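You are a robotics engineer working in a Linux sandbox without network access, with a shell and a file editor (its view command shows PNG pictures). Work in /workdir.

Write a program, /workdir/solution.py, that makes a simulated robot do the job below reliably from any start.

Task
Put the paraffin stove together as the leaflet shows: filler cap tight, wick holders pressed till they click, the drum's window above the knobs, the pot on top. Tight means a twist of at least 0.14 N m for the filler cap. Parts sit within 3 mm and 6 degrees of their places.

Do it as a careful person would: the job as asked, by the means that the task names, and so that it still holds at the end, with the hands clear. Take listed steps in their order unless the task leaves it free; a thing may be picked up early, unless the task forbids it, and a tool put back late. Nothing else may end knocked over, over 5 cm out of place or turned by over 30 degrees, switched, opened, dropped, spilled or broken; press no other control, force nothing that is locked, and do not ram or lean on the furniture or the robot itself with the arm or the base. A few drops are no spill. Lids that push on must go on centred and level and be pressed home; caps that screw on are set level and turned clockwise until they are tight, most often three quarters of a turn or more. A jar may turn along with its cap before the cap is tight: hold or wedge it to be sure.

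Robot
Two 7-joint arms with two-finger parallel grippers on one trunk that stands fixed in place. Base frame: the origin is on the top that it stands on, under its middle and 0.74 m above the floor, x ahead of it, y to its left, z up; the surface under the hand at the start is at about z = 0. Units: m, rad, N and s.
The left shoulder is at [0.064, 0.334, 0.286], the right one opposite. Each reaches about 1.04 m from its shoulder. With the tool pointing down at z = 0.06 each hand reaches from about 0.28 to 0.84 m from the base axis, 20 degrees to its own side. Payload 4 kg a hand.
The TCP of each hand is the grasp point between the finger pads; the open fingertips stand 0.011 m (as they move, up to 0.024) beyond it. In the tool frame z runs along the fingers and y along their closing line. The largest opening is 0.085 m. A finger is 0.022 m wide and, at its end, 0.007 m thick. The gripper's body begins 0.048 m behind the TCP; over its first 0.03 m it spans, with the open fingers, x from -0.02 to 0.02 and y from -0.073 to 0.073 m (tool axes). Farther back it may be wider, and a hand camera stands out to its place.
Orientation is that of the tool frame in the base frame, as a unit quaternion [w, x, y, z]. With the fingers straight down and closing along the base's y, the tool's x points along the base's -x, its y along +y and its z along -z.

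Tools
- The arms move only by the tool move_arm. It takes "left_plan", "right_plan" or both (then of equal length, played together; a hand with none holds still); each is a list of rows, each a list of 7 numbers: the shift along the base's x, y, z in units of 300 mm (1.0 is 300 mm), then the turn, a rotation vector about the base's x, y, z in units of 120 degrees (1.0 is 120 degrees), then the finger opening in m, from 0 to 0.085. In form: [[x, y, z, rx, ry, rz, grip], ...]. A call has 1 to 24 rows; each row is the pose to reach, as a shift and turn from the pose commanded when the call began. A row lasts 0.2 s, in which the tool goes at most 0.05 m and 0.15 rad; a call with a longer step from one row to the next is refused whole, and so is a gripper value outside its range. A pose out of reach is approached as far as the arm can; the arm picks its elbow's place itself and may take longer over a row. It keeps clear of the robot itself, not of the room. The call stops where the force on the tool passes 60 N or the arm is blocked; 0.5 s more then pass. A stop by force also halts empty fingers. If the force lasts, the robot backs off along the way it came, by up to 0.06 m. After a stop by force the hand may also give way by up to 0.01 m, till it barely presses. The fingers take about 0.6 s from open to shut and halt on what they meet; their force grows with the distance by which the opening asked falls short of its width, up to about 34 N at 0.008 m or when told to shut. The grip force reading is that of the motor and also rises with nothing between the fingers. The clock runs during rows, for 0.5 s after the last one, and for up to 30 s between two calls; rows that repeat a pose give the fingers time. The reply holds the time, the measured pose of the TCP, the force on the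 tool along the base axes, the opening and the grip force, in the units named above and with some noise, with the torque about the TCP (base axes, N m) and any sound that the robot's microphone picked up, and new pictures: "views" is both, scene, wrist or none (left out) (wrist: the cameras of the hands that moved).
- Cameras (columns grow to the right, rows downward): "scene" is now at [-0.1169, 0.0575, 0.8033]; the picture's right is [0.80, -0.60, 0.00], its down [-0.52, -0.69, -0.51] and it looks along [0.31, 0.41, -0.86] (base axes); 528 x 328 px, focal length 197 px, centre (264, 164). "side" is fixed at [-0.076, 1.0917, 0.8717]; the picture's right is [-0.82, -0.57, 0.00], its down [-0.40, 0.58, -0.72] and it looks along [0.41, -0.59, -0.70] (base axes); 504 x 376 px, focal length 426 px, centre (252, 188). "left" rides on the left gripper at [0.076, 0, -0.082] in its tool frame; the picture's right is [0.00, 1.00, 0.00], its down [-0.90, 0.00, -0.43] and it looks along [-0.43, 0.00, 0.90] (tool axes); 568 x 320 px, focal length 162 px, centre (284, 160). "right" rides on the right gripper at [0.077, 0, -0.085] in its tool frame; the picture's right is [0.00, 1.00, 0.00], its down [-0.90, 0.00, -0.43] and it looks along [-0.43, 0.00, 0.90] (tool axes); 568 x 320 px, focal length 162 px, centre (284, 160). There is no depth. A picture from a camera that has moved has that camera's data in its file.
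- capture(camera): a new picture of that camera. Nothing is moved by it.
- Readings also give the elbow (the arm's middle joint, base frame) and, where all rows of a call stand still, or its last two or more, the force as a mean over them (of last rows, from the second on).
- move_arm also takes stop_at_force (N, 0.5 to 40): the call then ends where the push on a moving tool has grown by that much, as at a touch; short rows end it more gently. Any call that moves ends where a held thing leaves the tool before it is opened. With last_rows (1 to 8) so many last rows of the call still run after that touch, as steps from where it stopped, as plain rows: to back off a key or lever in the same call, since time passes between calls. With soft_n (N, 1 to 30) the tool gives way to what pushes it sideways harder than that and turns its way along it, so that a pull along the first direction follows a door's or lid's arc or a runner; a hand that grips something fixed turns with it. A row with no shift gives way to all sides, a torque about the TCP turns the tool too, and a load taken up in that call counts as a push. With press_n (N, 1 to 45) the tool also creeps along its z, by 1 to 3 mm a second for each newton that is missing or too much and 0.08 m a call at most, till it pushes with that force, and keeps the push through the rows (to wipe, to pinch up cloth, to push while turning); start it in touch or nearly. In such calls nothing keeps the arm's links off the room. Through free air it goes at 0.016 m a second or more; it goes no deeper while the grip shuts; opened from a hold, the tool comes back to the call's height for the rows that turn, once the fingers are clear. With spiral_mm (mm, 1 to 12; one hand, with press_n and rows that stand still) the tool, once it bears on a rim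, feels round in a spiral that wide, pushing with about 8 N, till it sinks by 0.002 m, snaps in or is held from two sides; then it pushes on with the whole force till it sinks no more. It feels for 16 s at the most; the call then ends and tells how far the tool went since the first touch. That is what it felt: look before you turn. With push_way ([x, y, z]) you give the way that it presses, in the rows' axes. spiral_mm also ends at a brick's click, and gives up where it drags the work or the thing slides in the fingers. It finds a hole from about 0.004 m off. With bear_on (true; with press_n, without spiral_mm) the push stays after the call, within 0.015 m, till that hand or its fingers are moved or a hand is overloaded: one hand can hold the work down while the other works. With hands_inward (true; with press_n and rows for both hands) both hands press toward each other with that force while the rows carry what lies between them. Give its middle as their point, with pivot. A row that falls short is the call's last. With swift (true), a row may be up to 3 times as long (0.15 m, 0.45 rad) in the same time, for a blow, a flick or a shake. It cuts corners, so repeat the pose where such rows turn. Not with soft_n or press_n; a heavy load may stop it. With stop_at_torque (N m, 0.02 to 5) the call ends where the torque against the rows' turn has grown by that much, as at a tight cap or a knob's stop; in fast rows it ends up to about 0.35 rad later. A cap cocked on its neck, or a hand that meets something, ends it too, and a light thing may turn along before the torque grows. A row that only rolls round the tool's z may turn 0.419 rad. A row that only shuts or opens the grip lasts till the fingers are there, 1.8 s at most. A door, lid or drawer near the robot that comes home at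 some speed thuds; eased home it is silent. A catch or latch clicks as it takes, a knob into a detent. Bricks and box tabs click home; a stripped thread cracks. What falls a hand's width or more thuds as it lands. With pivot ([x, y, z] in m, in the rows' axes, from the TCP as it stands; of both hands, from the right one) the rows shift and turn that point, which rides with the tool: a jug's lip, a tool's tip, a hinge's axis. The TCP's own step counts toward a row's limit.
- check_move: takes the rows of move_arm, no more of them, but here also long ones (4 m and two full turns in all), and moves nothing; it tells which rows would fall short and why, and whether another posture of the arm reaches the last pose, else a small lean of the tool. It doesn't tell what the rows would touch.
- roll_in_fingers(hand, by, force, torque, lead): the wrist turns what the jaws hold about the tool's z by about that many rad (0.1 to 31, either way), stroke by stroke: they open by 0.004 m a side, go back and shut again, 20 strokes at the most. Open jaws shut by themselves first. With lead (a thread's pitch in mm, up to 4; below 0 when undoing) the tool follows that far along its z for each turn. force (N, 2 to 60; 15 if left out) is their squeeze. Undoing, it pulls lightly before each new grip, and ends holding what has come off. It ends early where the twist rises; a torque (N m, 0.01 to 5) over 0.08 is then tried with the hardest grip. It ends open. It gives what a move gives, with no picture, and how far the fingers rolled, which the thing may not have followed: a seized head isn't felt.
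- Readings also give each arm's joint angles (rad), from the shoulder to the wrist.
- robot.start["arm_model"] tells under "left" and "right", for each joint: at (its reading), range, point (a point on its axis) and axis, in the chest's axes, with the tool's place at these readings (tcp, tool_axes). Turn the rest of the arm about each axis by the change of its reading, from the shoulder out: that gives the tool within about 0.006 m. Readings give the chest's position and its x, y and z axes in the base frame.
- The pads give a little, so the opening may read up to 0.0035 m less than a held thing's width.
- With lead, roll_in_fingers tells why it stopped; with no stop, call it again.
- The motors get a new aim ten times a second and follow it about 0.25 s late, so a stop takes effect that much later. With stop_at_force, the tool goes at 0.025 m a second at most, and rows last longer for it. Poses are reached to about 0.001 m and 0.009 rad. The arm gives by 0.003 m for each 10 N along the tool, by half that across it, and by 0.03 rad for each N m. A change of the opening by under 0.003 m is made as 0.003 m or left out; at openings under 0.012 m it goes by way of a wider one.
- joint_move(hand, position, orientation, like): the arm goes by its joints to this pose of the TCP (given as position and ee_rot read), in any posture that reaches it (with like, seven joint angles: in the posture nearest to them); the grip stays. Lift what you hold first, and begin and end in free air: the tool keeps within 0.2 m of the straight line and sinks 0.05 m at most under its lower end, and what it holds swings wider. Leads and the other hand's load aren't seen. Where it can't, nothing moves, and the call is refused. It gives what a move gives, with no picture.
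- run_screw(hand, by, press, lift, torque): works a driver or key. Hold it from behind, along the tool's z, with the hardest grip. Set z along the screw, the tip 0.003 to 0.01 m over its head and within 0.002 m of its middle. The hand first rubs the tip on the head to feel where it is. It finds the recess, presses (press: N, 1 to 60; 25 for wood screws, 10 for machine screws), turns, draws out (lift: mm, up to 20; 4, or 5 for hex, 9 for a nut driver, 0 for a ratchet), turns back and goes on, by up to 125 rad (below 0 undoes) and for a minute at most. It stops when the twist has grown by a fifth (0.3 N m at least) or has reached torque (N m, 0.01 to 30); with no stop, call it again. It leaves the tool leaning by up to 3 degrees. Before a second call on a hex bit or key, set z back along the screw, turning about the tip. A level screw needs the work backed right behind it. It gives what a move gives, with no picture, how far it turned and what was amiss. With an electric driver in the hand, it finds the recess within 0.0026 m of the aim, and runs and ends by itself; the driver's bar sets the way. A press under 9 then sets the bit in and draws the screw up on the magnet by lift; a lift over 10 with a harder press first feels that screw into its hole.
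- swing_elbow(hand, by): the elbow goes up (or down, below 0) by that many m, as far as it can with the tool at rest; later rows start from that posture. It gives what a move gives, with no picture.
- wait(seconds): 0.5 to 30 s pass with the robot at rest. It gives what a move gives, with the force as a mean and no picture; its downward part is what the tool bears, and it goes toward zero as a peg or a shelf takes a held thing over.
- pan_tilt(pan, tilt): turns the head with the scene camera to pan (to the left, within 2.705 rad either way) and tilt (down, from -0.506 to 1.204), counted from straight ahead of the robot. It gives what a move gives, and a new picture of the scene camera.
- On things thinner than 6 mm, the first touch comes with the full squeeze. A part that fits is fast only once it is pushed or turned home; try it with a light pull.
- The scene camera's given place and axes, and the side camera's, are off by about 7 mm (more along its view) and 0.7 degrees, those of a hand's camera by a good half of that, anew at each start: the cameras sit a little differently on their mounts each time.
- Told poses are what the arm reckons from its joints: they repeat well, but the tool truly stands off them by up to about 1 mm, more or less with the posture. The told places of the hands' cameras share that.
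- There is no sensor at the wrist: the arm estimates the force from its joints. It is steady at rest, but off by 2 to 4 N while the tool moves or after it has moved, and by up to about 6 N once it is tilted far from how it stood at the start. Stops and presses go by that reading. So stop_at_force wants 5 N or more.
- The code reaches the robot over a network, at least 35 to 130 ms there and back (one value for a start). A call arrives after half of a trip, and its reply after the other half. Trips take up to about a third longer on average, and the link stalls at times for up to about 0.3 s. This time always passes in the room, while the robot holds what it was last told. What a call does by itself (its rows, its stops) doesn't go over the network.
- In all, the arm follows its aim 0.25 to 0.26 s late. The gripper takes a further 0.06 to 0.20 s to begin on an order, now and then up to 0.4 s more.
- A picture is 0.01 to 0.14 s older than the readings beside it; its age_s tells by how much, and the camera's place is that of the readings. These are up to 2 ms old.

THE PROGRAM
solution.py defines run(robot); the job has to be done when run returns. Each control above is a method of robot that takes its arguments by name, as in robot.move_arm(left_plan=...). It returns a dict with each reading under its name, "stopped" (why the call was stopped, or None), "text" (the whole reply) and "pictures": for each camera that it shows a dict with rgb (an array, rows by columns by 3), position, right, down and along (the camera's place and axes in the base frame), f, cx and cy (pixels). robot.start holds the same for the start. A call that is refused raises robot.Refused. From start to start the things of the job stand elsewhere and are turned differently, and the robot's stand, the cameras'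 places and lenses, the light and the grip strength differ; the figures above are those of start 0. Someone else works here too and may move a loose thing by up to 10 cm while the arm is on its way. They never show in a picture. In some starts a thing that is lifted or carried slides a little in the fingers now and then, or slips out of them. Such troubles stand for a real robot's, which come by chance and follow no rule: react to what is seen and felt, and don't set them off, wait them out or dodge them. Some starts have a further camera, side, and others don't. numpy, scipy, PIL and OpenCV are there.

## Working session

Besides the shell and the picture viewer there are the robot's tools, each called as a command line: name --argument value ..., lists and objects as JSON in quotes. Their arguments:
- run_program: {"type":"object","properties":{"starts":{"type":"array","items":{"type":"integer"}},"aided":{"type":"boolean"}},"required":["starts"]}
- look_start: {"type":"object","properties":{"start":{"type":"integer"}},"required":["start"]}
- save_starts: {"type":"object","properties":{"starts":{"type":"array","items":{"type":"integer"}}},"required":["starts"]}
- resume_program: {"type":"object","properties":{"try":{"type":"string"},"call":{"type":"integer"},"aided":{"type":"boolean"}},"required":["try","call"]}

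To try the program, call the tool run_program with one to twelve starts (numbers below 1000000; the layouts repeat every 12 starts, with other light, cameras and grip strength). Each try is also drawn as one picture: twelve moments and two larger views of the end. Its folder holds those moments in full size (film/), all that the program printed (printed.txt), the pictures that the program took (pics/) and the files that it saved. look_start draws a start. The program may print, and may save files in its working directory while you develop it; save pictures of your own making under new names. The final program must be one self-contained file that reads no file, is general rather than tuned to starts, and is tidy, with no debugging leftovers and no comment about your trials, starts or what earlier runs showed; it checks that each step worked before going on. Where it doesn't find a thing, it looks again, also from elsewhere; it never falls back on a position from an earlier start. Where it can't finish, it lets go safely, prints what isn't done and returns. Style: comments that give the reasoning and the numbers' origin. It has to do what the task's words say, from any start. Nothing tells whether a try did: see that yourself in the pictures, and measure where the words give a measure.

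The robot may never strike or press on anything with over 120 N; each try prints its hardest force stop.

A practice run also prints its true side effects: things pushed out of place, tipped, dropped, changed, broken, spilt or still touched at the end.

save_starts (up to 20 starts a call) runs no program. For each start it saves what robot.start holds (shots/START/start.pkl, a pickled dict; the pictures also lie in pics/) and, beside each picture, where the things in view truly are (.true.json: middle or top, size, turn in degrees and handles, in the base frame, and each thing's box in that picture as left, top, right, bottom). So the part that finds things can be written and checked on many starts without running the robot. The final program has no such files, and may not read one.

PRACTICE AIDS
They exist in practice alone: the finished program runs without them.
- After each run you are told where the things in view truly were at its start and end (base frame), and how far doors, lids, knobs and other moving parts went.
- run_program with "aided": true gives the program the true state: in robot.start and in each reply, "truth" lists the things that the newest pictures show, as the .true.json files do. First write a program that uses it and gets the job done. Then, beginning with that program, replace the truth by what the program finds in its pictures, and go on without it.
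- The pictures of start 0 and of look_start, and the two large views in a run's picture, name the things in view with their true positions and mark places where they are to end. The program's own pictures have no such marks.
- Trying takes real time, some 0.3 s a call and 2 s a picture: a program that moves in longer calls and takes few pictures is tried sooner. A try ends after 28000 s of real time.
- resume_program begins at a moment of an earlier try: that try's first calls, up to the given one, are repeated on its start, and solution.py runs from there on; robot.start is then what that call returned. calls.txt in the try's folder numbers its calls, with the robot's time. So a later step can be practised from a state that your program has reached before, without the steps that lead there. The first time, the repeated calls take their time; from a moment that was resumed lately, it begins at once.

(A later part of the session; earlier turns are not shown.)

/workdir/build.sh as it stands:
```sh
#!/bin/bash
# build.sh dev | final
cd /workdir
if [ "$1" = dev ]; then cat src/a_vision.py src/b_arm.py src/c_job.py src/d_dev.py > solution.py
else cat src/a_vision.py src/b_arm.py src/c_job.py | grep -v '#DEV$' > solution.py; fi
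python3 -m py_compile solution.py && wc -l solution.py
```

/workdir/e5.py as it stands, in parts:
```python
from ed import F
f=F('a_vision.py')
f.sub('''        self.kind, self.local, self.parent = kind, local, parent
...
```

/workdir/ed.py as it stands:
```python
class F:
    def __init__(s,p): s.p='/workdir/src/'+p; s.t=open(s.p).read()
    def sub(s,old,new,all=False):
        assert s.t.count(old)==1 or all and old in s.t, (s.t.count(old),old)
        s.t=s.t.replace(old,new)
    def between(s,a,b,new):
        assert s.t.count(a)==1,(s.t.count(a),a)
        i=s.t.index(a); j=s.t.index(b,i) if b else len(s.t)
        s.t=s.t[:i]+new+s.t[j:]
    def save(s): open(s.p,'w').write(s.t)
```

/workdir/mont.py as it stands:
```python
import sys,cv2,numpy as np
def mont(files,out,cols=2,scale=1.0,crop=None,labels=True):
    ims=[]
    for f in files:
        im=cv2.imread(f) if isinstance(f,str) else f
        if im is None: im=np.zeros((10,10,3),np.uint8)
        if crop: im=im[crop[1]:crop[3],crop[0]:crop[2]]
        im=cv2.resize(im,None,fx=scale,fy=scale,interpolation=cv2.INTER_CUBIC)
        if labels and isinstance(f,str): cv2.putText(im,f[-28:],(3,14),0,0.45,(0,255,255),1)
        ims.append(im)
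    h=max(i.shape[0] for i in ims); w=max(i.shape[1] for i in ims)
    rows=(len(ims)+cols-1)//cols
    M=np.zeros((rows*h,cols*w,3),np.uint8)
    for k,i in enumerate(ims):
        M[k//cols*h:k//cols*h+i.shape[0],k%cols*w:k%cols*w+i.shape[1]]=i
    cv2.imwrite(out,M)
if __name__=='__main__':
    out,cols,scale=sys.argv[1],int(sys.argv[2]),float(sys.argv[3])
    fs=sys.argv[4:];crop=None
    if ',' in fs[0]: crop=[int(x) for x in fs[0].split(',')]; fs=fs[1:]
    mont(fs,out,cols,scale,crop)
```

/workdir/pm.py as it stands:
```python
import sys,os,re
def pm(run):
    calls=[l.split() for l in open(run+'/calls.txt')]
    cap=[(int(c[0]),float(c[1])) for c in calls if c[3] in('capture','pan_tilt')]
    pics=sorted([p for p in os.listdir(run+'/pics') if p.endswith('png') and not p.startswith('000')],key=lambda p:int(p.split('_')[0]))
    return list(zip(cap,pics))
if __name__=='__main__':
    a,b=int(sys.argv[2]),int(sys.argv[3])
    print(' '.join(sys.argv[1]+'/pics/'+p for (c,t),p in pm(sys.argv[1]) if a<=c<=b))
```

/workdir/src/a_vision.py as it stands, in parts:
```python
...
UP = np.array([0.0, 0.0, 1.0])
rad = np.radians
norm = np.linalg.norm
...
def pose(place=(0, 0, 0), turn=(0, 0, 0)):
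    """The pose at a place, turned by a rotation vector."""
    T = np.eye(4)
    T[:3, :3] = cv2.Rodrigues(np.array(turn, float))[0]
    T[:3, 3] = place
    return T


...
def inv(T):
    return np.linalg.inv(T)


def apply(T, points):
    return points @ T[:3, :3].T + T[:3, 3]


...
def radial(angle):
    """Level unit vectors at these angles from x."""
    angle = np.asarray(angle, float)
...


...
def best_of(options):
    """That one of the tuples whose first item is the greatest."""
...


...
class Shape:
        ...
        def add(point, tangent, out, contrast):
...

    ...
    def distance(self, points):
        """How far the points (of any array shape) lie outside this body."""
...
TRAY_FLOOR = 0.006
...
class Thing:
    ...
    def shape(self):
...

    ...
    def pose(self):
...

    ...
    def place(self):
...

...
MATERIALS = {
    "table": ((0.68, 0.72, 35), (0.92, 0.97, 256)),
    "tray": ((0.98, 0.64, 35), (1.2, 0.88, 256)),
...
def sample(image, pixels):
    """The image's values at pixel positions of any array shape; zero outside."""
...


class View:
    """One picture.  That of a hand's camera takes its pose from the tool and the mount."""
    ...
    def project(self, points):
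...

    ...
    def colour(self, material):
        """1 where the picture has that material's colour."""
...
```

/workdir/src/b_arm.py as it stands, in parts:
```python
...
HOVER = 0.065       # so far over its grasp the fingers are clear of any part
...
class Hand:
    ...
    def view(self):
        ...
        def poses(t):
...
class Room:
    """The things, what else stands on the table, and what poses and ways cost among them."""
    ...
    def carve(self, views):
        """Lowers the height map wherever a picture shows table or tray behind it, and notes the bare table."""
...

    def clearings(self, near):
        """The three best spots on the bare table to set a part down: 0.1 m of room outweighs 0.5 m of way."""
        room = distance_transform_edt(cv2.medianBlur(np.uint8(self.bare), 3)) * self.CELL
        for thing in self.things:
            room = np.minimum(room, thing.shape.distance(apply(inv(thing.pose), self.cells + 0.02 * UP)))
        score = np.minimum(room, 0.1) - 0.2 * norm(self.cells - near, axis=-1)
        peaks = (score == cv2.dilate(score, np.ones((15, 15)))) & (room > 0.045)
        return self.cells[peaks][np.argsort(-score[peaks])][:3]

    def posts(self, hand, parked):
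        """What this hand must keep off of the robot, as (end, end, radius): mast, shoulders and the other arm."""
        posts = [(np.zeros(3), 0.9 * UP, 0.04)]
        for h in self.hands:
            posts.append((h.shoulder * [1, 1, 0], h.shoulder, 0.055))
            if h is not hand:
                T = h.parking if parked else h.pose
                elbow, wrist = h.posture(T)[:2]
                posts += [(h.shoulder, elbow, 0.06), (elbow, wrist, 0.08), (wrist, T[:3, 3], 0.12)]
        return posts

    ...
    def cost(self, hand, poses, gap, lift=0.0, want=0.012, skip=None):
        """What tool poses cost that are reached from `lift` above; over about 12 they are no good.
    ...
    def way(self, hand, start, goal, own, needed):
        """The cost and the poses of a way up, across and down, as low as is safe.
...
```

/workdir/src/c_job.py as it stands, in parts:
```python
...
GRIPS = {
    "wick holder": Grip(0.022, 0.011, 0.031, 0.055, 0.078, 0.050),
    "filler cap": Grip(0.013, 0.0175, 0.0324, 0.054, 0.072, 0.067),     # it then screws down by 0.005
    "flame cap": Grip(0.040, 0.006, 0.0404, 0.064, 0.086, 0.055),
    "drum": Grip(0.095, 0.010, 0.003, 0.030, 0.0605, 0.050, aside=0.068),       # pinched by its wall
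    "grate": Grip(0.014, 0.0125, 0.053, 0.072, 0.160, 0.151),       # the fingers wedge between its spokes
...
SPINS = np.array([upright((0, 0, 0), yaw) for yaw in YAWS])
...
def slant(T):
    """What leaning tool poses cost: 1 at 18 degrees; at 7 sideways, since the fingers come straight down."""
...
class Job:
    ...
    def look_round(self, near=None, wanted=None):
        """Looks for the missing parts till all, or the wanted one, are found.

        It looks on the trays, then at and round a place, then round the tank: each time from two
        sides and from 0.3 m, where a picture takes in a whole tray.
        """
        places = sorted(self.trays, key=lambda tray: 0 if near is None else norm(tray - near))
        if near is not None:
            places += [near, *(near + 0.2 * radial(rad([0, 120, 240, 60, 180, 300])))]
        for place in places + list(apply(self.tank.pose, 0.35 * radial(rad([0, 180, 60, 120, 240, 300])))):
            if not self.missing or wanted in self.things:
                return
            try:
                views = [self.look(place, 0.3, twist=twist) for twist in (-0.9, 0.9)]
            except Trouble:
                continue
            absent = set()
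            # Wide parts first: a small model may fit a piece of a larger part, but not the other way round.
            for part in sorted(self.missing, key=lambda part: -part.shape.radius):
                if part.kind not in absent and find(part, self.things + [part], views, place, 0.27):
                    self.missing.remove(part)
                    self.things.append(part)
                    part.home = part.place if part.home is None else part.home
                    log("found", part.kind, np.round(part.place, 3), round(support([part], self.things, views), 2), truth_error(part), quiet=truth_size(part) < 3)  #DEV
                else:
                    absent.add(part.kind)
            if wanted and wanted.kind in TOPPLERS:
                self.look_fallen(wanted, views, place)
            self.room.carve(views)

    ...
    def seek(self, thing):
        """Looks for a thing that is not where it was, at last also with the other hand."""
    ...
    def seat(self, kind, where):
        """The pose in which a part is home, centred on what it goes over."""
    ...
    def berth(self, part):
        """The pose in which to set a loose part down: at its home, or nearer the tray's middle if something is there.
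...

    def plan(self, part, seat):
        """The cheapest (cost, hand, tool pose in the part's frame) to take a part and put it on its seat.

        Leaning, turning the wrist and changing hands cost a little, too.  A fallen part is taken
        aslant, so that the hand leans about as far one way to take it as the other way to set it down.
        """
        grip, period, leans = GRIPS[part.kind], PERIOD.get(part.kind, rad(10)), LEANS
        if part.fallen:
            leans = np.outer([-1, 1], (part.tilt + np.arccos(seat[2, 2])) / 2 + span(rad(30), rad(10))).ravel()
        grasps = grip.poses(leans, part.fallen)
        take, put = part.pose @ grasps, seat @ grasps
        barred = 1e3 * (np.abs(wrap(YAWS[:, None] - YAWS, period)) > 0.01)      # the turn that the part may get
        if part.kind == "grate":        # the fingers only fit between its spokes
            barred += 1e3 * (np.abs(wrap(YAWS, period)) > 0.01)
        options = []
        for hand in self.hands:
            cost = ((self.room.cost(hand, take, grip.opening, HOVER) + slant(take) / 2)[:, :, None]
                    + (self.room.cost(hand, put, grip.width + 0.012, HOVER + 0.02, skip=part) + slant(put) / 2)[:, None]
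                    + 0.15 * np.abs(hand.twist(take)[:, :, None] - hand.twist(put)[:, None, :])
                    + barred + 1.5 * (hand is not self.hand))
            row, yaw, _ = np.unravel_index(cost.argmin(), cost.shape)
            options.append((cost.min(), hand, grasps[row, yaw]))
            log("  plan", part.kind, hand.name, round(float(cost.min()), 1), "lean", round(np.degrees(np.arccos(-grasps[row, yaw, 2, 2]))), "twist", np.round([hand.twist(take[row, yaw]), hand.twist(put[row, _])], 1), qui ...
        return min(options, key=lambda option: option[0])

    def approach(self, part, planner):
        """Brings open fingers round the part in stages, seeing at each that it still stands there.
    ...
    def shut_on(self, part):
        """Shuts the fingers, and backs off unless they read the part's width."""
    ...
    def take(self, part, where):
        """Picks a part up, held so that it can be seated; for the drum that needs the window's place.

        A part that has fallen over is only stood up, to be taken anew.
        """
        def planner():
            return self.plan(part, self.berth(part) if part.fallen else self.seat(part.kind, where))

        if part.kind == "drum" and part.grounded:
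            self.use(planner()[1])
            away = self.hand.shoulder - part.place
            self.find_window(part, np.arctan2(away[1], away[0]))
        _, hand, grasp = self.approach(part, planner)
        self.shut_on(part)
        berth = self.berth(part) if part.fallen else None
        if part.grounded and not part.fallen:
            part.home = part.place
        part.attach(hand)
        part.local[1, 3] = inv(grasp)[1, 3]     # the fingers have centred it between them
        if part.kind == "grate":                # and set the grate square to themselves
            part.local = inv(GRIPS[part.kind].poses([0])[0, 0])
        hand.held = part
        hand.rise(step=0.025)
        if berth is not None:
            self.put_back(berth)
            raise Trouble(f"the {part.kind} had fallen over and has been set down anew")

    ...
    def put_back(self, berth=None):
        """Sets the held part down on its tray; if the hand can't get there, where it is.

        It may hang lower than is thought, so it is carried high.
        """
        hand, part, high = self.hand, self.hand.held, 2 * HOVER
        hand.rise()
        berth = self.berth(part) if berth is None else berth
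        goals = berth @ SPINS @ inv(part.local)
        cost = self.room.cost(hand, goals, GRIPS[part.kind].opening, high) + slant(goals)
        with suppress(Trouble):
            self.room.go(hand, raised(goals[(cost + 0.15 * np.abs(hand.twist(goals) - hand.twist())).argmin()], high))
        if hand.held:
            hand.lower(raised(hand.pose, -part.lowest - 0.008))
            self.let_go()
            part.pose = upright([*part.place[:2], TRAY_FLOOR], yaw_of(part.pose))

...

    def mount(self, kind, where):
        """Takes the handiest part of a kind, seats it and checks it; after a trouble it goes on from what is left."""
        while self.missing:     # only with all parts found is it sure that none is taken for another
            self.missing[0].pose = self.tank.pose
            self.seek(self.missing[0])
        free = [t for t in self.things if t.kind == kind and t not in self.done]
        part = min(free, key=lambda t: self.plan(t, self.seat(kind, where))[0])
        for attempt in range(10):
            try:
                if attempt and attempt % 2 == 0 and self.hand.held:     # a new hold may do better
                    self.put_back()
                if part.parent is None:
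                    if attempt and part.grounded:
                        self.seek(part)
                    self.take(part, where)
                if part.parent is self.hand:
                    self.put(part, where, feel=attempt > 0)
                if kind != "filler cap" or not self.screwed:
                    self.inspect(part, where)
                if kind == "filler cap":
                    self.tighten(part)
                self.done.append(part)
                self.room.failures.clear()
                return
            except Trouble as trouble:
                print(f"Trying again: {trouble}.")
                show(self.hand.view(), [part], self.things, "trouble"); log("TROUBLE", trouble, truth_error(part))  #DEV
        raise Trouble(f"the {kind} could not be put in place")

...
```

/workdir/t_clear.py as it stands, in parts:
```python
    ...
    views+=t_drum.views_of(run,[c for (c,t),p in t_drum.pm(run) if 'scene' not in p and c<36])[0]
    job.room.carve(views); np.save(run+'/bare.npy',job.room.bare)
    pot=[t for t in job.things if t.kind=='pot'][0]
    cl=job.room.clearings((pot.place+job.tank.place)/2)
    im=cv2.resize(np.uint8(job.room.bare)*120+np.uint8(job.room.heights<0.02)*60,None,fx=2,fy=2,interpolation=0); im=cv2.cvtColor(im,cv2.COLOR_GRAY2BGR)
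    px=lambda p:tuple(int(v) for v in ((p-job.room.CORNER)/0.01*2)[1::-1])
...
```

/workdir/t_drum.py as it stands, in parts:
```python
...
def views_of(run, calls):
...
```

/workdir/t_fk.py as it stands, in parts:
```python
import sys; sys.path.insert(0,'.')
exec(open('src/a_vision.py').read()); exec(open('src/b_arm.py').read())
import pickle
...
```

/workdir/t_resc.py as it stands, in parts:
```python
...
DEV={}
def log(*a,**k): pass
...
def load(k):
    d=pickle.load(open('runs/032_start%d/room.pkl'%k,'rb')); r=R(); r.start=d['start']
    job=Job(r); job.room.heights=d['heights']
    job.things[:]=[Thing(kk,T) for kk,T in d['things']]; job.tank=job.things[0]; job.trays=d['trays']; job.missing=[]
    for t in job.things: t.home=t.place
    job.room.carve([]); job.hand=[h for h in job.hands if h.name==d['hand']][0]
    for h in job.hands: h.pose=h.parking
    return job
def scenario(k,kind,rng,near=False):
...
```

View /tmp/m.png

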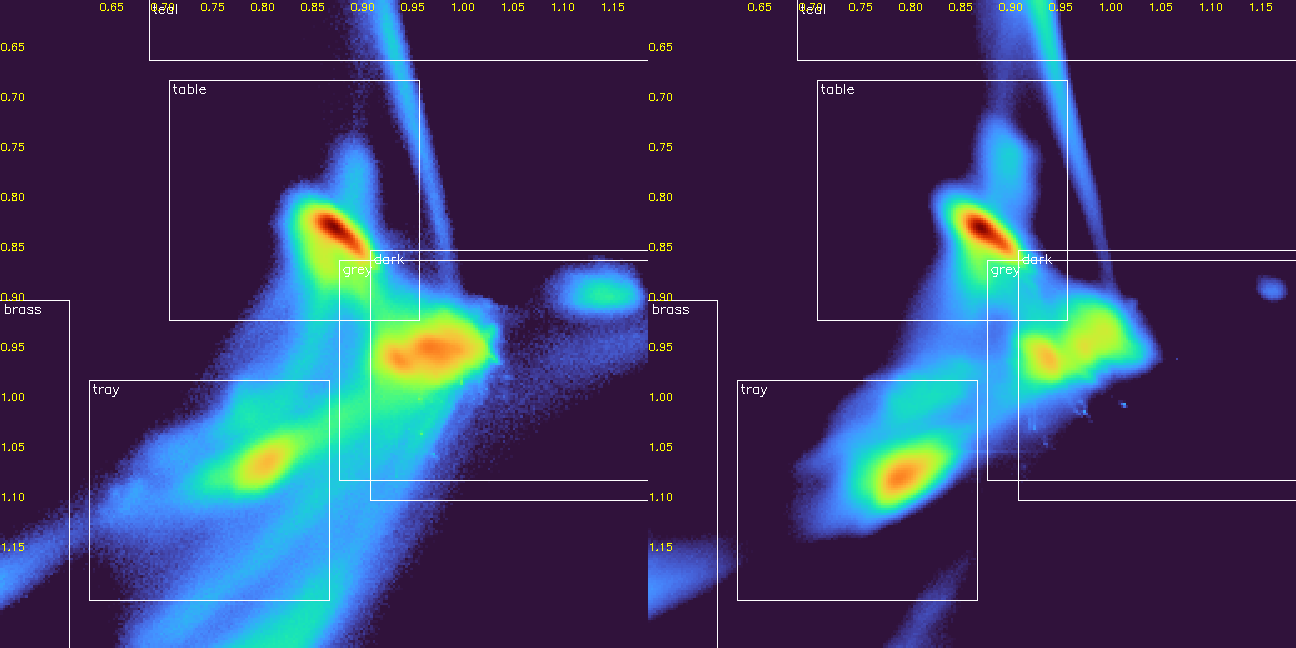

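```bash
cd /workdir; python3 - <<'E'
from ed import F
f=F('a_vision.py')
f.sub('''"table": ((0.68, 0.72, 35), (0.92, 0.97, 256)),''','''"table": ((0.72, 0.8, 35), (0.89, 0.95, 256)),''')
f.save()
f=F('b_arm.py')
f.between('    def clearings(self, near):','    def posts(self','''    def clearings(self, near):
        """The four best spots on the bare table to set a part down: 0.1 m of room outweighs 0.5 m of way.

        Within 0.3 m of its shoulder an arm has no room to lean its hand.
        """
        room = distance_transform_edt(cv2.medianBlur(np.uint8(self.bare), 3)) * self.CELL
        for thing in self.things:
            room = np.minimum(room, thing.shape.distance(apply(inv(thing.pose), self.cells + 0.02 * UP)))
        for a, _, _ in self.posts(self.hands[0], True)[:3]:
            room *= norm((self.cells - a)[..., :2], axis=-1) > 0.25
        score = np.minimum(room, 0.1) - 0.2 * norm(self.cells - near, axis=-1)
        peaks = (score == cv2.dilate(score, np.ones((15, 15)))) & (room > 0.045)
        return self.cells[peaks][np.argsort(-score[peaks])][:4]

''')
f.save()
E
sed -i 's/^    job.room.carve(views); np.save/    job.room.heights[:]=0.3; job.room.carve(views); np.save(run+"\/heights.npy",job.room.heights); np.save/' t_clear.py
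sed -i 's/np.uint8(job.room.bare)\*120+np.uint8(job.room.heights<0.02)\*60/np.uint8(job.room.bare*70+(0.3-job.room.heights)*400)/' t_clear.py
python3 t_clear.py
```

```text
(no output)
```

View /tmp/m.png

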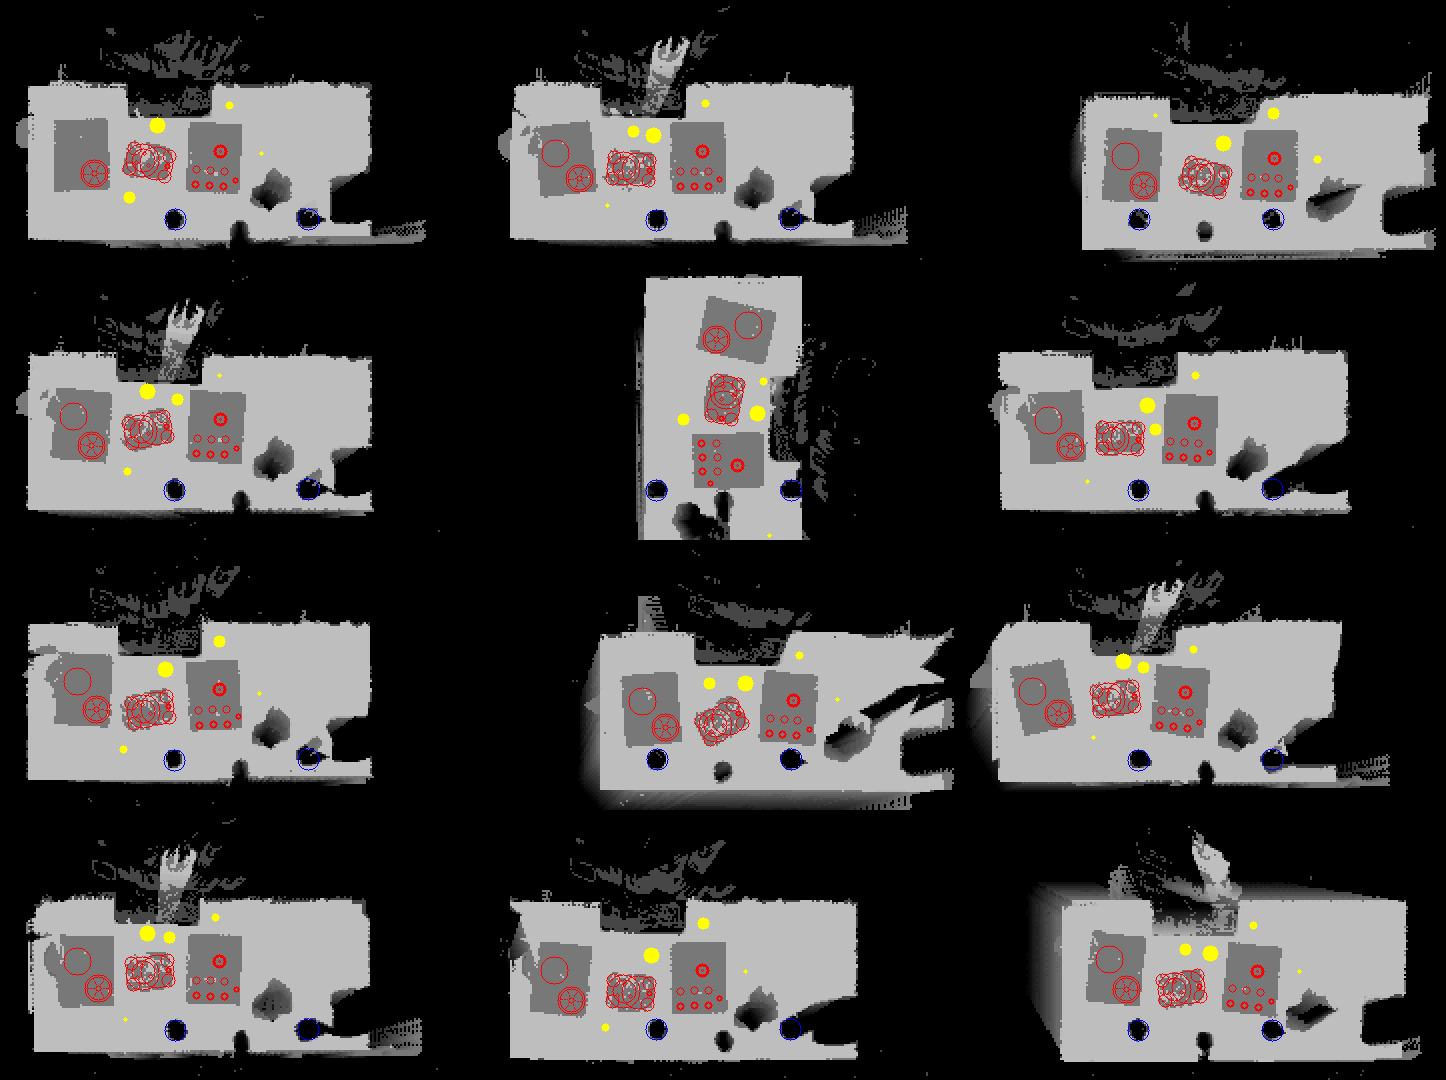

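```bash
cd /workdir; cat > t_mask2.py <<'E'
from t_resc import *
import t_drum,json,os
from PIL import Image
from mont import mont
ims=[]
for k in map(int,sys.argv[1:]):
    job=load(k); run='runs/032_start%d'%k
    views=[]
    for (c,t),p in t_drum.pm(run):
        if 'scene' in p:
            pic=json.load(open(run+'/pics/'+p[:-3]+'json')); pic['rgb']=np.array(Image.open(run+'/pics/'+p))[:,:,:3]; views.append(View(pic))
    views+=[View(p) for n,p in job.robot.start['pictures'].items() if n in('scene','side')]
    views+=t_drum.views_of(run,[c for (c,t),p in t_drum.pm(run) if 'scene' not in p and c<36])[0]
    c=job.room.cells; lf=(c[...,0]>job.tank.place[0]+0.27)&(abs(c[...,1]-job.tank.place[1]+0.1)<0.17)
    for i,v in enumerate(views):
        job.room.heights[:]=0.3; job.room.carve([v]); n=(job.room.heights[lf]<0.1).sum()
        if n>30:
            print(k,i,n); im=v.rgb.copy(); m=v.colour('table')>0.5; im2=im.copy(); im2[m]=im[m]*0.5+[120,0,120]; m=v.colour('tray')>0.5; im2[m]=im[m]*0.5+[0,120,120]
            ims+=[np.uint8(np.clip(x,0,255))[:,:,::-1] for x in(im,im2)]
mont(ims[:8],'/tmp/m.png',2)
E
python3 t_mask2.py 1 11
```

```text
1 5 288
11 3 89
11 11 267
11 13 324
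```

View /tmp/m.png

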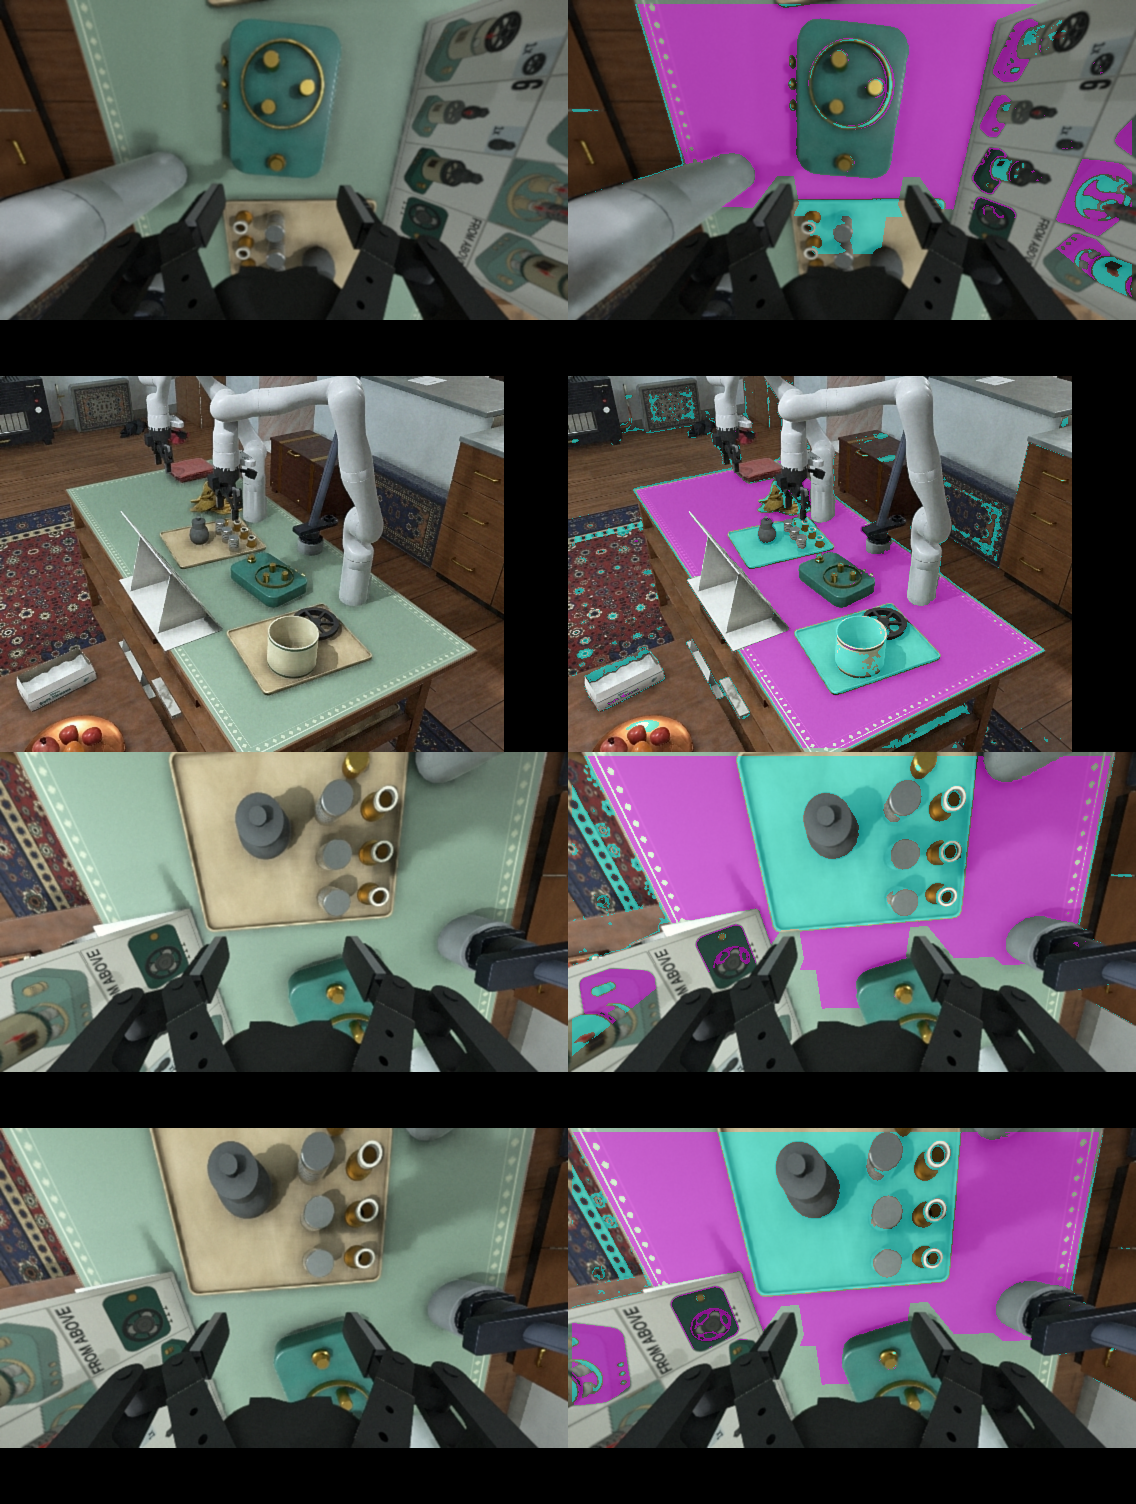

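```bash
cd /workdir; python3 - <<'E'
from ed import F
f=F('b_arm.py')
f.between('''            self.bare |= sample(view.colour("table")''','''            for z in np.arange(0, self.TALLEST''','''            ground = np.maximum(view.colour("table"), view.colour("tray"))
            ground = cv2.morphologyEx(ground, cv2.MORPH_CLOSE, np.ones((3, 3)))
            # The erosion allows for the camera's error; the leaflet's drawings take up to 3 % of a picture.
            _, labels, stats, _ = cv2.connectedComponentsWithStats(cv2.erode(ground, np.ones((5, 5))).astype(np.uint8))
            ground = np.float32((labels > 0) & (stats[labels, cv2.CC_STAT_AREA] > 0.05 * ground.size))
            self.bare |= sample(ground * view.colour("table"), view.project(self.cells)) > 0.5
''')
f.save()
E
python3 t_clear.py
```

```text
(no output)
```

View /tmp/m.png

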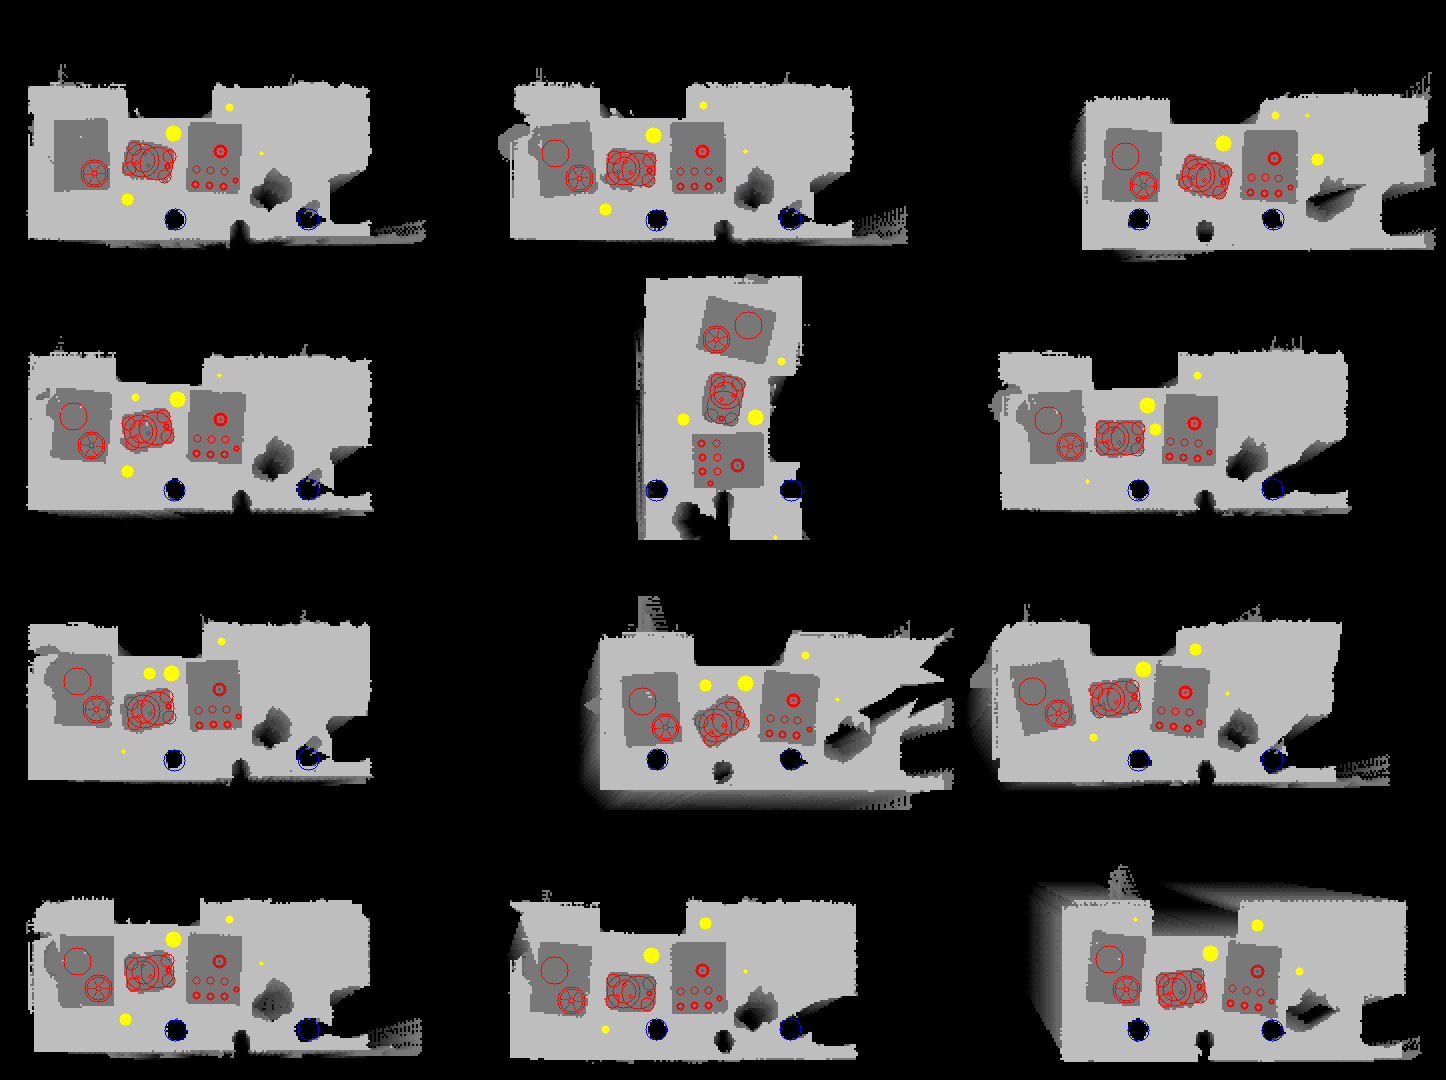

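```bash
cd /workdir; python3 - <<'E'
from ed import F
f=F('b_arm.py')
f.between('    def clearings(self, near):','    def posts(self','''    def clearings(self, near):
        """The four best spots on the bare table to set a part down: 0.1 m of room is worth 0.5 m of way.

        A leaning hand has no use for over 0.15 m of room, and can't work within 0.25 m of a shoulder.
        """
        room = distance_transform_edt(cv2.medianBlur(np.uint8(self.bare), 3)) * self.CELL
        for thing in self.things:
            room = np.minimum(room, thing.shape.distance(apply(inv(thing.pose), self.cells + 0.02 * UP)))
        for hand in self.hands:
            room *= norm((self.cells - hand.shoulder)[..., :2], axis=-1) > 0.25
        score = np.minimum(room, 0.15) - 0.2 * norm(self.cells - near, axis=-1)
        peaks = (score == cv2.dilate(score, np.ones((15, 15)))) & (room > 0.045)
        return self.cells[peaks][np.argsort(-score[peaks])][:4]

''')
f.save()
E
sed -i "s/job.room.heights=d\['heights'\]/job.room.heights=np.load('runs\/032_start%d\/heights.npy'%k); job.room.bare=np.load('runs\/032_start%d\/bare.npy'%k)/" t_resc.py
cat > t_resc2.py <<'E'
from t_resc import *
kind=sys.argv[1].replace('_',' '); rng=np.random.default_rng(0)
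def onward(self,part,start,goal):
    kept, part.pose = part.pose, start
    c=self.plan(part,goal)[0]; part.pose=kept; return c
for n in range(int(sys.argv[2])):
    job,p,w=scenario(n%12,kind,rng); seat=job.seat(kind,w)
    spots=[pose(s) for s in job.room.clearings(p.place)]
    a=[job.plan(p,b)[0] for b in [job.berth(p)]+spots]; b=[onward(job,p,b,seat) for b in [job.berth(p)]+spots]
    # cheapest take at any lean
    g=GRIPS[kind]; take=p.pose@g.poses(np.outer([-1,1],rad(np.arange(20,161,10))).ravel(),True)
    tk=min((job.room.cost(h,take,g.opening,HOVER)+slant(take)/2).min() for h in job.hands)
    tk2=min((job.room.cost(h,take,g.width+0.014,HOVER,want=0.006)+slant(take)/2).min() for h in job.hands)
    print(n%12,'direct',np.round(a).astype(int),'then',np.round(b).astype(int),'best %.0f'%min(np.add(a,b)),'take %.0f %.0f'%(tk,tk2),flush=True)
E
export OMP_NUM_THREADS=1; (python3 t_resc2.py flame_cap 24 > /tmp/a.txt &  python3 t_resc2.py wick_holder 24 > /tmp/b.txt; wait); cat /tmp/a.txt; echo; cat /tmp/b.txt
```

```text
0 direct [22 23 31 31 22] then [0 0 1 1 0] best 22 take 0 0
1 direct [81 72 82 72 76] then [0 0 1 0 1] best 72 take 65 75
2 direct [89 88 88 86 89] then [2 0 0 0 0] best 86 take 1 1
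3 direct [15  7 15 15  8] then [0 0 1 1 1] best 8 take 0 0
4 direct [14 11 15 16 19] then [ 0  0 14  1 16] best 11 take 0 0
5 direct [17  8 16 23 23] then [0 0 1 1 1] best 8 take 0 0
6 direct [17 21 21 21 21] then [0 0 1 1 1] best 17 take 0 0
7 direct [ 51  66  14 108  20] then [2 0 1 0 1] best 14 take 0 0
8 direct [42 18 19 18 36] then [0 0 1 1 2] best 18 take 0 0
9 direct [32 14 18 20 25] then [0 0 1 1 1] best 14 take 0 0
10 direct [77 70 71 82 70] then [1 1 1 1 1] best 70 take 0 0
11 direct [10  8 10  7 10] then [0 2 0 2 0] best 9 take 0 0
0 direct [25 13 19 18 12] then [0 0 1 1 0] best 13 take 0 0
1 direct [23 23 29 27 23] then [1 0 1 1 1] best 23 take 0 0
2 direct [82 75 76 69 74] then [2 0 0 1 0] best 70 take 6 4
3 direct [17 10 19 20 11] then [0 0 1 1 0] best 10 take 0 0
4 direct [24  9 26 18 38] then [ 0  0 14  1 15] best 9 take 0 0
5 direct [80 18 18 26 13] then [0 0 1 1 0] best 14 take 0 0
6 direct [30 29 30 39 36] then [0 0 1 1 1] best 30 take 0 0
7 direct [28 18 12 29 14] then [1 0 1 1 0] best 13 take 0 0
8 direct [42 27 19 32 25] then [0 1 0 2 1] best 19 take 0 0
9 direct [ 96  32  84 103  26] then [0 0 1 1 1] best 27 take 9 2
10 direct [19  8  9 16 19] then [1 1 1 1 4] best 9 take 0 0
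11 direct [19 30 28 28 26] then [0 2 0 0 2] best 19 take 0 0

0 direct [97 19 32 33 27] then [4 4 6 6 4] best 22 take 1 0
1 direct [71 15 33 29 23] then [2 3 3 3 3] best 17 take 1 0
2 direct [30 20 20 20 32] then [4 3 3 3 4] best 23 take 2 2
3 direct [78 62 69 78 76] then [2 3 3 3 3] best 66 take 27 24
4 direct [20 12 20 20 37] then [ 2  3  3 14 16] best 15 take 1 0
5 direct [83 27 42 66 69] then [4 4 6 4 6] best 31 take 2 1
6 direct [112  27  38  66  93] then [2 3 3 3 3] best 30 take 2 0
7 direct [41 24 35 27 21] then [4 3 3 3 3] best 24 take 8 2
8 direct [45 13 24 22 26] then [2 3 3 3 4] best 16 take 1 0
9 direct [41 13 32 27 25] then [2 3 3 3 3] best 15 take 1 0
10 direct [76 32 44 49 62] then [2 3 3 3 7] best 35 take 3 0
11 direct [85 26 48 43 20] then [2 5 3 3 4] best 24 take 1 0
0 direct [85 29 43 42 37] then [6 4 6 6 4] best 32 take 3 0
1 direct [101  24  74  41  27] then [2 3 3 3 3] best 27 take 1 0
2 direct [ 51  36  45 111  62] then [4 3 3 5 3] best 38 take 1 0
3 direct [27 17 20 20 18] then [2 3 3 3 3] best 20 take 1 0
4 direct [89 87 82 93 80] then [ 2  3 14 16  3] best 83 take 1 0
5 direct [98 75 81 86 78] then [2 3 3 4 3] best 78 take 1 0
6 direct [88 29 39 42 28] then [5 4 6 6 4] best 32 take 2 0
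7 direct [ 91  82 103  74  39] then [2 3 3 3 3] best 42 take 1 0
8 direct [26 25 23 25 26] then [5 3 3 3 3] best 26 take 2 0
9 direct [79 27 29 31 20] then [2 3 3 3 3] best 23 take 2 0
10 direct [102  23  28  21  30] then [ 2  3  7 26  3] best 26 take 1 0
11 direct [137 139 133 136 136] then [2 5 4 3 3] best 138 take 1 0
```

```bash
cd /workdir
grep -n "def clearings" -A 16 src/b_arm.py; grep -n "def balanced" -A 13 src/a_vision.py; grep -n "berth" src/c_job.py
```

```text
270:    def clearings(self, near):
271-        """The four best spots on the bare table to set a part down: 0.1 m of room is worth 0.5 m of way.
272-
273-        A leaning hand has no use for over 0.15 m of room, and can't work within 0.25 m of a shoulder.
274-        """
275-        room = distance_transform_edt(cv2.medianBlur(np.uint8(self.bare), 3)) * self.CELL
276-        for thing in self.things:
277-            room = np.minimum(room, thing.shape.distance(apply(inv(thing.pose), self.cells + 0.02 * UP)))
278-        for hand in self.hands:
279-            room *= norm((self.cells - hand.shoulder)[..., :2], axis=-1) > 0.25
280-        score = np.minimum(room, 0.15) - 0.2 * norm(self.cells - near, axis=-1)
281-        peaks = (score == cv2.dilate(score, np.ones((15, 15)))) & (room > 0.045)
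282-        return self.cells[peaks][np.argsort(-score[peaks])][:4]
283-
284-    def posts(self, hand, parked):
285-        """What this hand must keep off of the robot, as (end, end, radius): mast, shoulders and the other arm."""
286-        posts = [(np.zeros(3), 0.9 * UP, 0.04)]
393:def balanced(rgb):
394-    """Takes out a camera's colour cast, which is up to 10 %; the table shows in any picture and is the reference.
395-
396-    White things may come within that range of the table's colour too, but are redder by 0.12.
397-    """
398-    smooth = cv2.GaussianBlur(rgb, (0, 0), 1.0) + 1
399-    ratios = smooth / smooth[..., 1:2]
400-    table = ratios[(np.abs(ratios / TABLE - 1) < 0.14).all(-1) & (smooth[..., 1] > 50)]
401-    if table.size < 0.03 * rgb.size:
402-        return rgb
403-    return rgb * TABLE / np.median(table[table[:, 0] < np.percentile(table[:, 0], 15) + 0.05], axis=0)
404-
405-
406-def told_pose(picture):
313:    def berth(self, part):
417:            return self.plan(part, self.berth(part) if part.fallen else self.seat(part.kind, where))
425:        berth = self.berth(part) if part.fallen else None
434:        if berth is not None:
435:            self.put_back(berth)
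541:    def put_back(self, berth=None):
548:        berth = self.berth(part) if berth is None else berth
549:        goals = berth @ SPINS @ inv(part.local)
```

```bash
cd /workdir; python3 - <<'E'
from ed import F
f=F('c_job.py')
f.between('    def berth(self, part):','    def plan(self, part, seat):','''    def berth(self, part):
        """The pose in which to stand a loose part: at its home, or nearer the tray's middle if something is there."""
        start = part.middle * [1, 1, 0] + TRAY_FLOOR * UP if part.home is None else part.home
        tray = min(self.trays, key=lambda tray: norm(tray - start), default=start)
        spots = np.linspace(start, [*tray[:2], start[2]], 20)
        others = [thing for thing in self.things if thing is not part]
        gaps = np.min([thing.shape.distance(apply(inv(thing.pose), spots + 0.01 * UP)) for thing in others], 0)
        return pose(spots[np.minimum(gaps, part.shape.radius + 0.02).argmax()])

    def refuge(self, part, seat):
        """The pose in which to set a fallen part down, such that its whole way to the seat costs least.

        That is upright, at its berth or in a clearing.  Where the hand has no room to take it aslant,
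        or it is upside down, it is at first only laid in a clearing, pointing a handy way.
        """
        def priced(*way):
            poses, total = [part.pose, *way, seat], 0
            for start, goal in zip(poses, poses[1:]):
                part.pose = start
                total += self.plan(part, goal)[0]
            part.pose = poses[0]
            return -total, way[0]

        spots = [pose(spot) for spot in self.room.clearings(part.place)]
        options = [priced(spot) for spot in [self.berth(part)] + spots]
        if best_of(options)[0] < -25:       # no way in two stages costs much less
            lying = pose((-part.shape.height / 2, 0, part.shape.radius), (0, np.pi / 2, 0))
            options += [priced(spot @ spin @ lying, spot) for spot in spots for spin in SPINS[::6]]
        log("refuge", [round(-float(o[0])) for o in options], np.round(best_of(options)[1][:3, 2:].T, 2).tolist())  #DEV
        return best_of(options)[1]

''')
f.between('''        A part that has fallen over is only stood up''','''        if part.kind == "drum" and part.grounded:''','''        A part that has fallen over is only set down better, to be taken anew.
        """
        def planner():
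            seat = self.seat(part.kind, where)
            refuge = self.refuge(part, seat) if part.fallen else None
            return *self.plan(part, seat if refuge is None else refuge), refuge

''')
f.sub('''        _, hand, grasp = self.approach(part, planner)
        self.shut_on(part)
        berth = self.berth(part) if part.fallen else None
''','''        _, hand, grasp, refuge = self.approach(part, planner)
        self.shut_on(part)
''')
f.sub('''        if berth is not None:
            self.put_back(berth)
            raise''','''        if refuge is not None:
            self.put_back(refuge)
            raise''')
f.sub('''"""Sets the held part down on its tray; if the hand can't get there, where it is.''','''"""Sets the held part down at its berth, or another; if the hand can't get there, where it is.''')
f.sub('''        free = [t for t in self.things if t.kind == kind and t not in self.done]
        part = min(free, key=lambda t: self.plan(t, self.seat(kind, where))[0])
''','''        part = self.handiest(kind, where)
''')
f.sub('''                        self.seek(part)
                    self.take(part, where)
''','''                        self.seek(part)
                        part = self.handiest(kind, where)       # a fallen one is best left till there is room
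                    self.take(part, where)
''')
f.sub('''    def mount(self, kind, where):''','''    def handiest(self, kind, where):
        free = [t for t in self.things if t.kind == kind and t not in self.done]
        return min(free, key=lambda t: self.plan(t, self.seat(kind, where))[0])

    def mount(self, kind, where):''')
f.sub('''        It looks on the trays, then at and round a place, then round the tank: each time from two
        sides and from 0.3 m, where a picture takes in a whole tray.
''','''        It looks at a place, on the trays, round the place and round the tank: each time from two
        sides and from 0.3 m, where a picture takes in a whole tray.
''')
f.sub('''            places += [near, *(near + 0.2 * radial(rad([0, 120, 240, 60, 180, 300])))]
''','''            places = [near, *places, *(near + 0.2 * radial(rad([0, 120, 240, 60, 180, 300])))]
''')
f.save()
E
cat > t_resc3.py <<'E'
import t_resc
from t_resc import *
t_resc.log=lambda *a,**k: print(*a,flush=True) if a[0]=='refuge' else None
kind=sys.argv[1].replace('_',' '); rng=np.random.default_rng(0)
for n in range(24):
    job,p,w=scenario(n%12,kind,rng)
    if str(n) not in sys.argv[2:]: continue
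    t=time.time(); g=job.refuge(p,job.seat(kind,w)); print('   ',n,'first step %.0f'%job.plan(p,g)[0],'%.0fs'%(time.time()-t),flush=True)
E
export OMP_NUM_THREADS=1; (python3 t_resc3.py flame_cap 1 2 10 14 18 > /tmp/a.txt &  python3 t_resc3.py wick_holder 3 10 16 17 23 > /tmp/b.txt; wait); cat /tmp/a.txt; echo; cat /tmp/b.txt
```

```text
refuge [81, 72, 83, 73, 77, 87, 74, 81, 76, 81, 87, 82, 88, 105, 129, 163, 90, 172, 151, 99, 77, 74, 100, 171, 110, 86, 92, 85, 109] [[0.0, 0.0, 1.0], [0.46, -0.16, 0.0]]
    1 first step 72 71s
refuge [91, 88, 88, 86, 89, 20, 19, 29, 25, 18, 19, 89, 39, 22, 26, 15, 35, 104, 88, 22, 39, 17, 40, 22, 40, 27, 87, 37, 96] [[-0.5, -0.87, 0.0], [0.45, -0.07, 0.02]]
    2 first step 3 64s
refuge [78, 71, 71, 82, 70, 18, 11, 20, 11, 14, 19, 97, 28, 29, 24, 29, 31, 33, 33, 36, 96, 76, 63, 89, 86, 49, 14, 14, 30] [[-1.0, 0.0, 0.0], [0.45, -0.16, 0.02]]
    10 first step 2 64s
refuge [84, 75, 77, 70, 75, 22, 20, 30, 26, 20, 21, 93, 42, 23, 32, 18, 38, 104, 89, 27, 48, 21, 39, 24, 41, 30, 89, 40, 95] [[-0.5, -0.87, 0.0], [0.45, -0.07, 0.02]]
    14 first step 7 65s
refuge [30, 30, 30, 39, 37, 16, 10, 17, 12, 12, 17, 18, 24, 32, 110, 93, 29, 27, 31, 30, 89, 108, 42, 99, 40, 24, 27, 21, 83] [[0.5, 0.87, 0.0], [0.45, -0.16, 0.02]]
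    18 first step 2 68s

refuge [81, 66, 72, 81, 79, 49, 41, 49, 43, 47, 49, 76, 76, 76, 93, 101, 93, 51, 51, 87, 139, 131, 65, 140, 134, 65, 74, 73, 90] [[0.5, 0.87, 0.0], [0.46, -0.19, 0.02]]
    3 first step 29 65s
refuge [78, 35, 47, 52, 69, 24, 17, 27, 18, 21, 27, 39, 38, 40, 99, 72, 60, 99, 33, 30, 35, 33, 35, 37, 35, 114, 128, 148, 114] [[0.5, 0.87, 0.0], [0.41, -0.18, 0.02]]
    10 first step 5 70s
refuge [92, 90, 96, 109, 83, 23, 37, 34, 18, 24, 16, 105, 165, 212, 167, 89, 130, 194, 186, 183, 134, 195, 142, 29, 33, 47, 31, 91, 93] [[0.5, -0.87, 0.0], [0.42, 0.27, 0.02]]
    16 first step 2 72s
refuge [100, 78, 84, 90, 81, 23, 14, 24, 16, 23, 23, 25, 26, 52, 99, 105, 38, 38, 48, 71, 149, 124, 109, 97, 40, 29, 34, 23, 40] [[0.5, 0.87, 0.0], [0.45, -0.23, 0.02]]
    17 first step 3 69s
refuge [139, 144, 138, 139, 139, 38, 34, 35, 42, 34, 38, 52, 29, 28, 38, 28, 27, 42, 43, 53, 141, 78, 39, 89, 22, 22, 21, 16, 25] [[-0.5, -0.87, 0.0], [0.45, -0.0, 0.02]]
    23 first step 1 79s
```

```bash
cd /workdir; ./build.sh dev && cat x_drop2.py >> solution.py; python3 -m py_compile solution.py
```

```text
2016 solution.py
```

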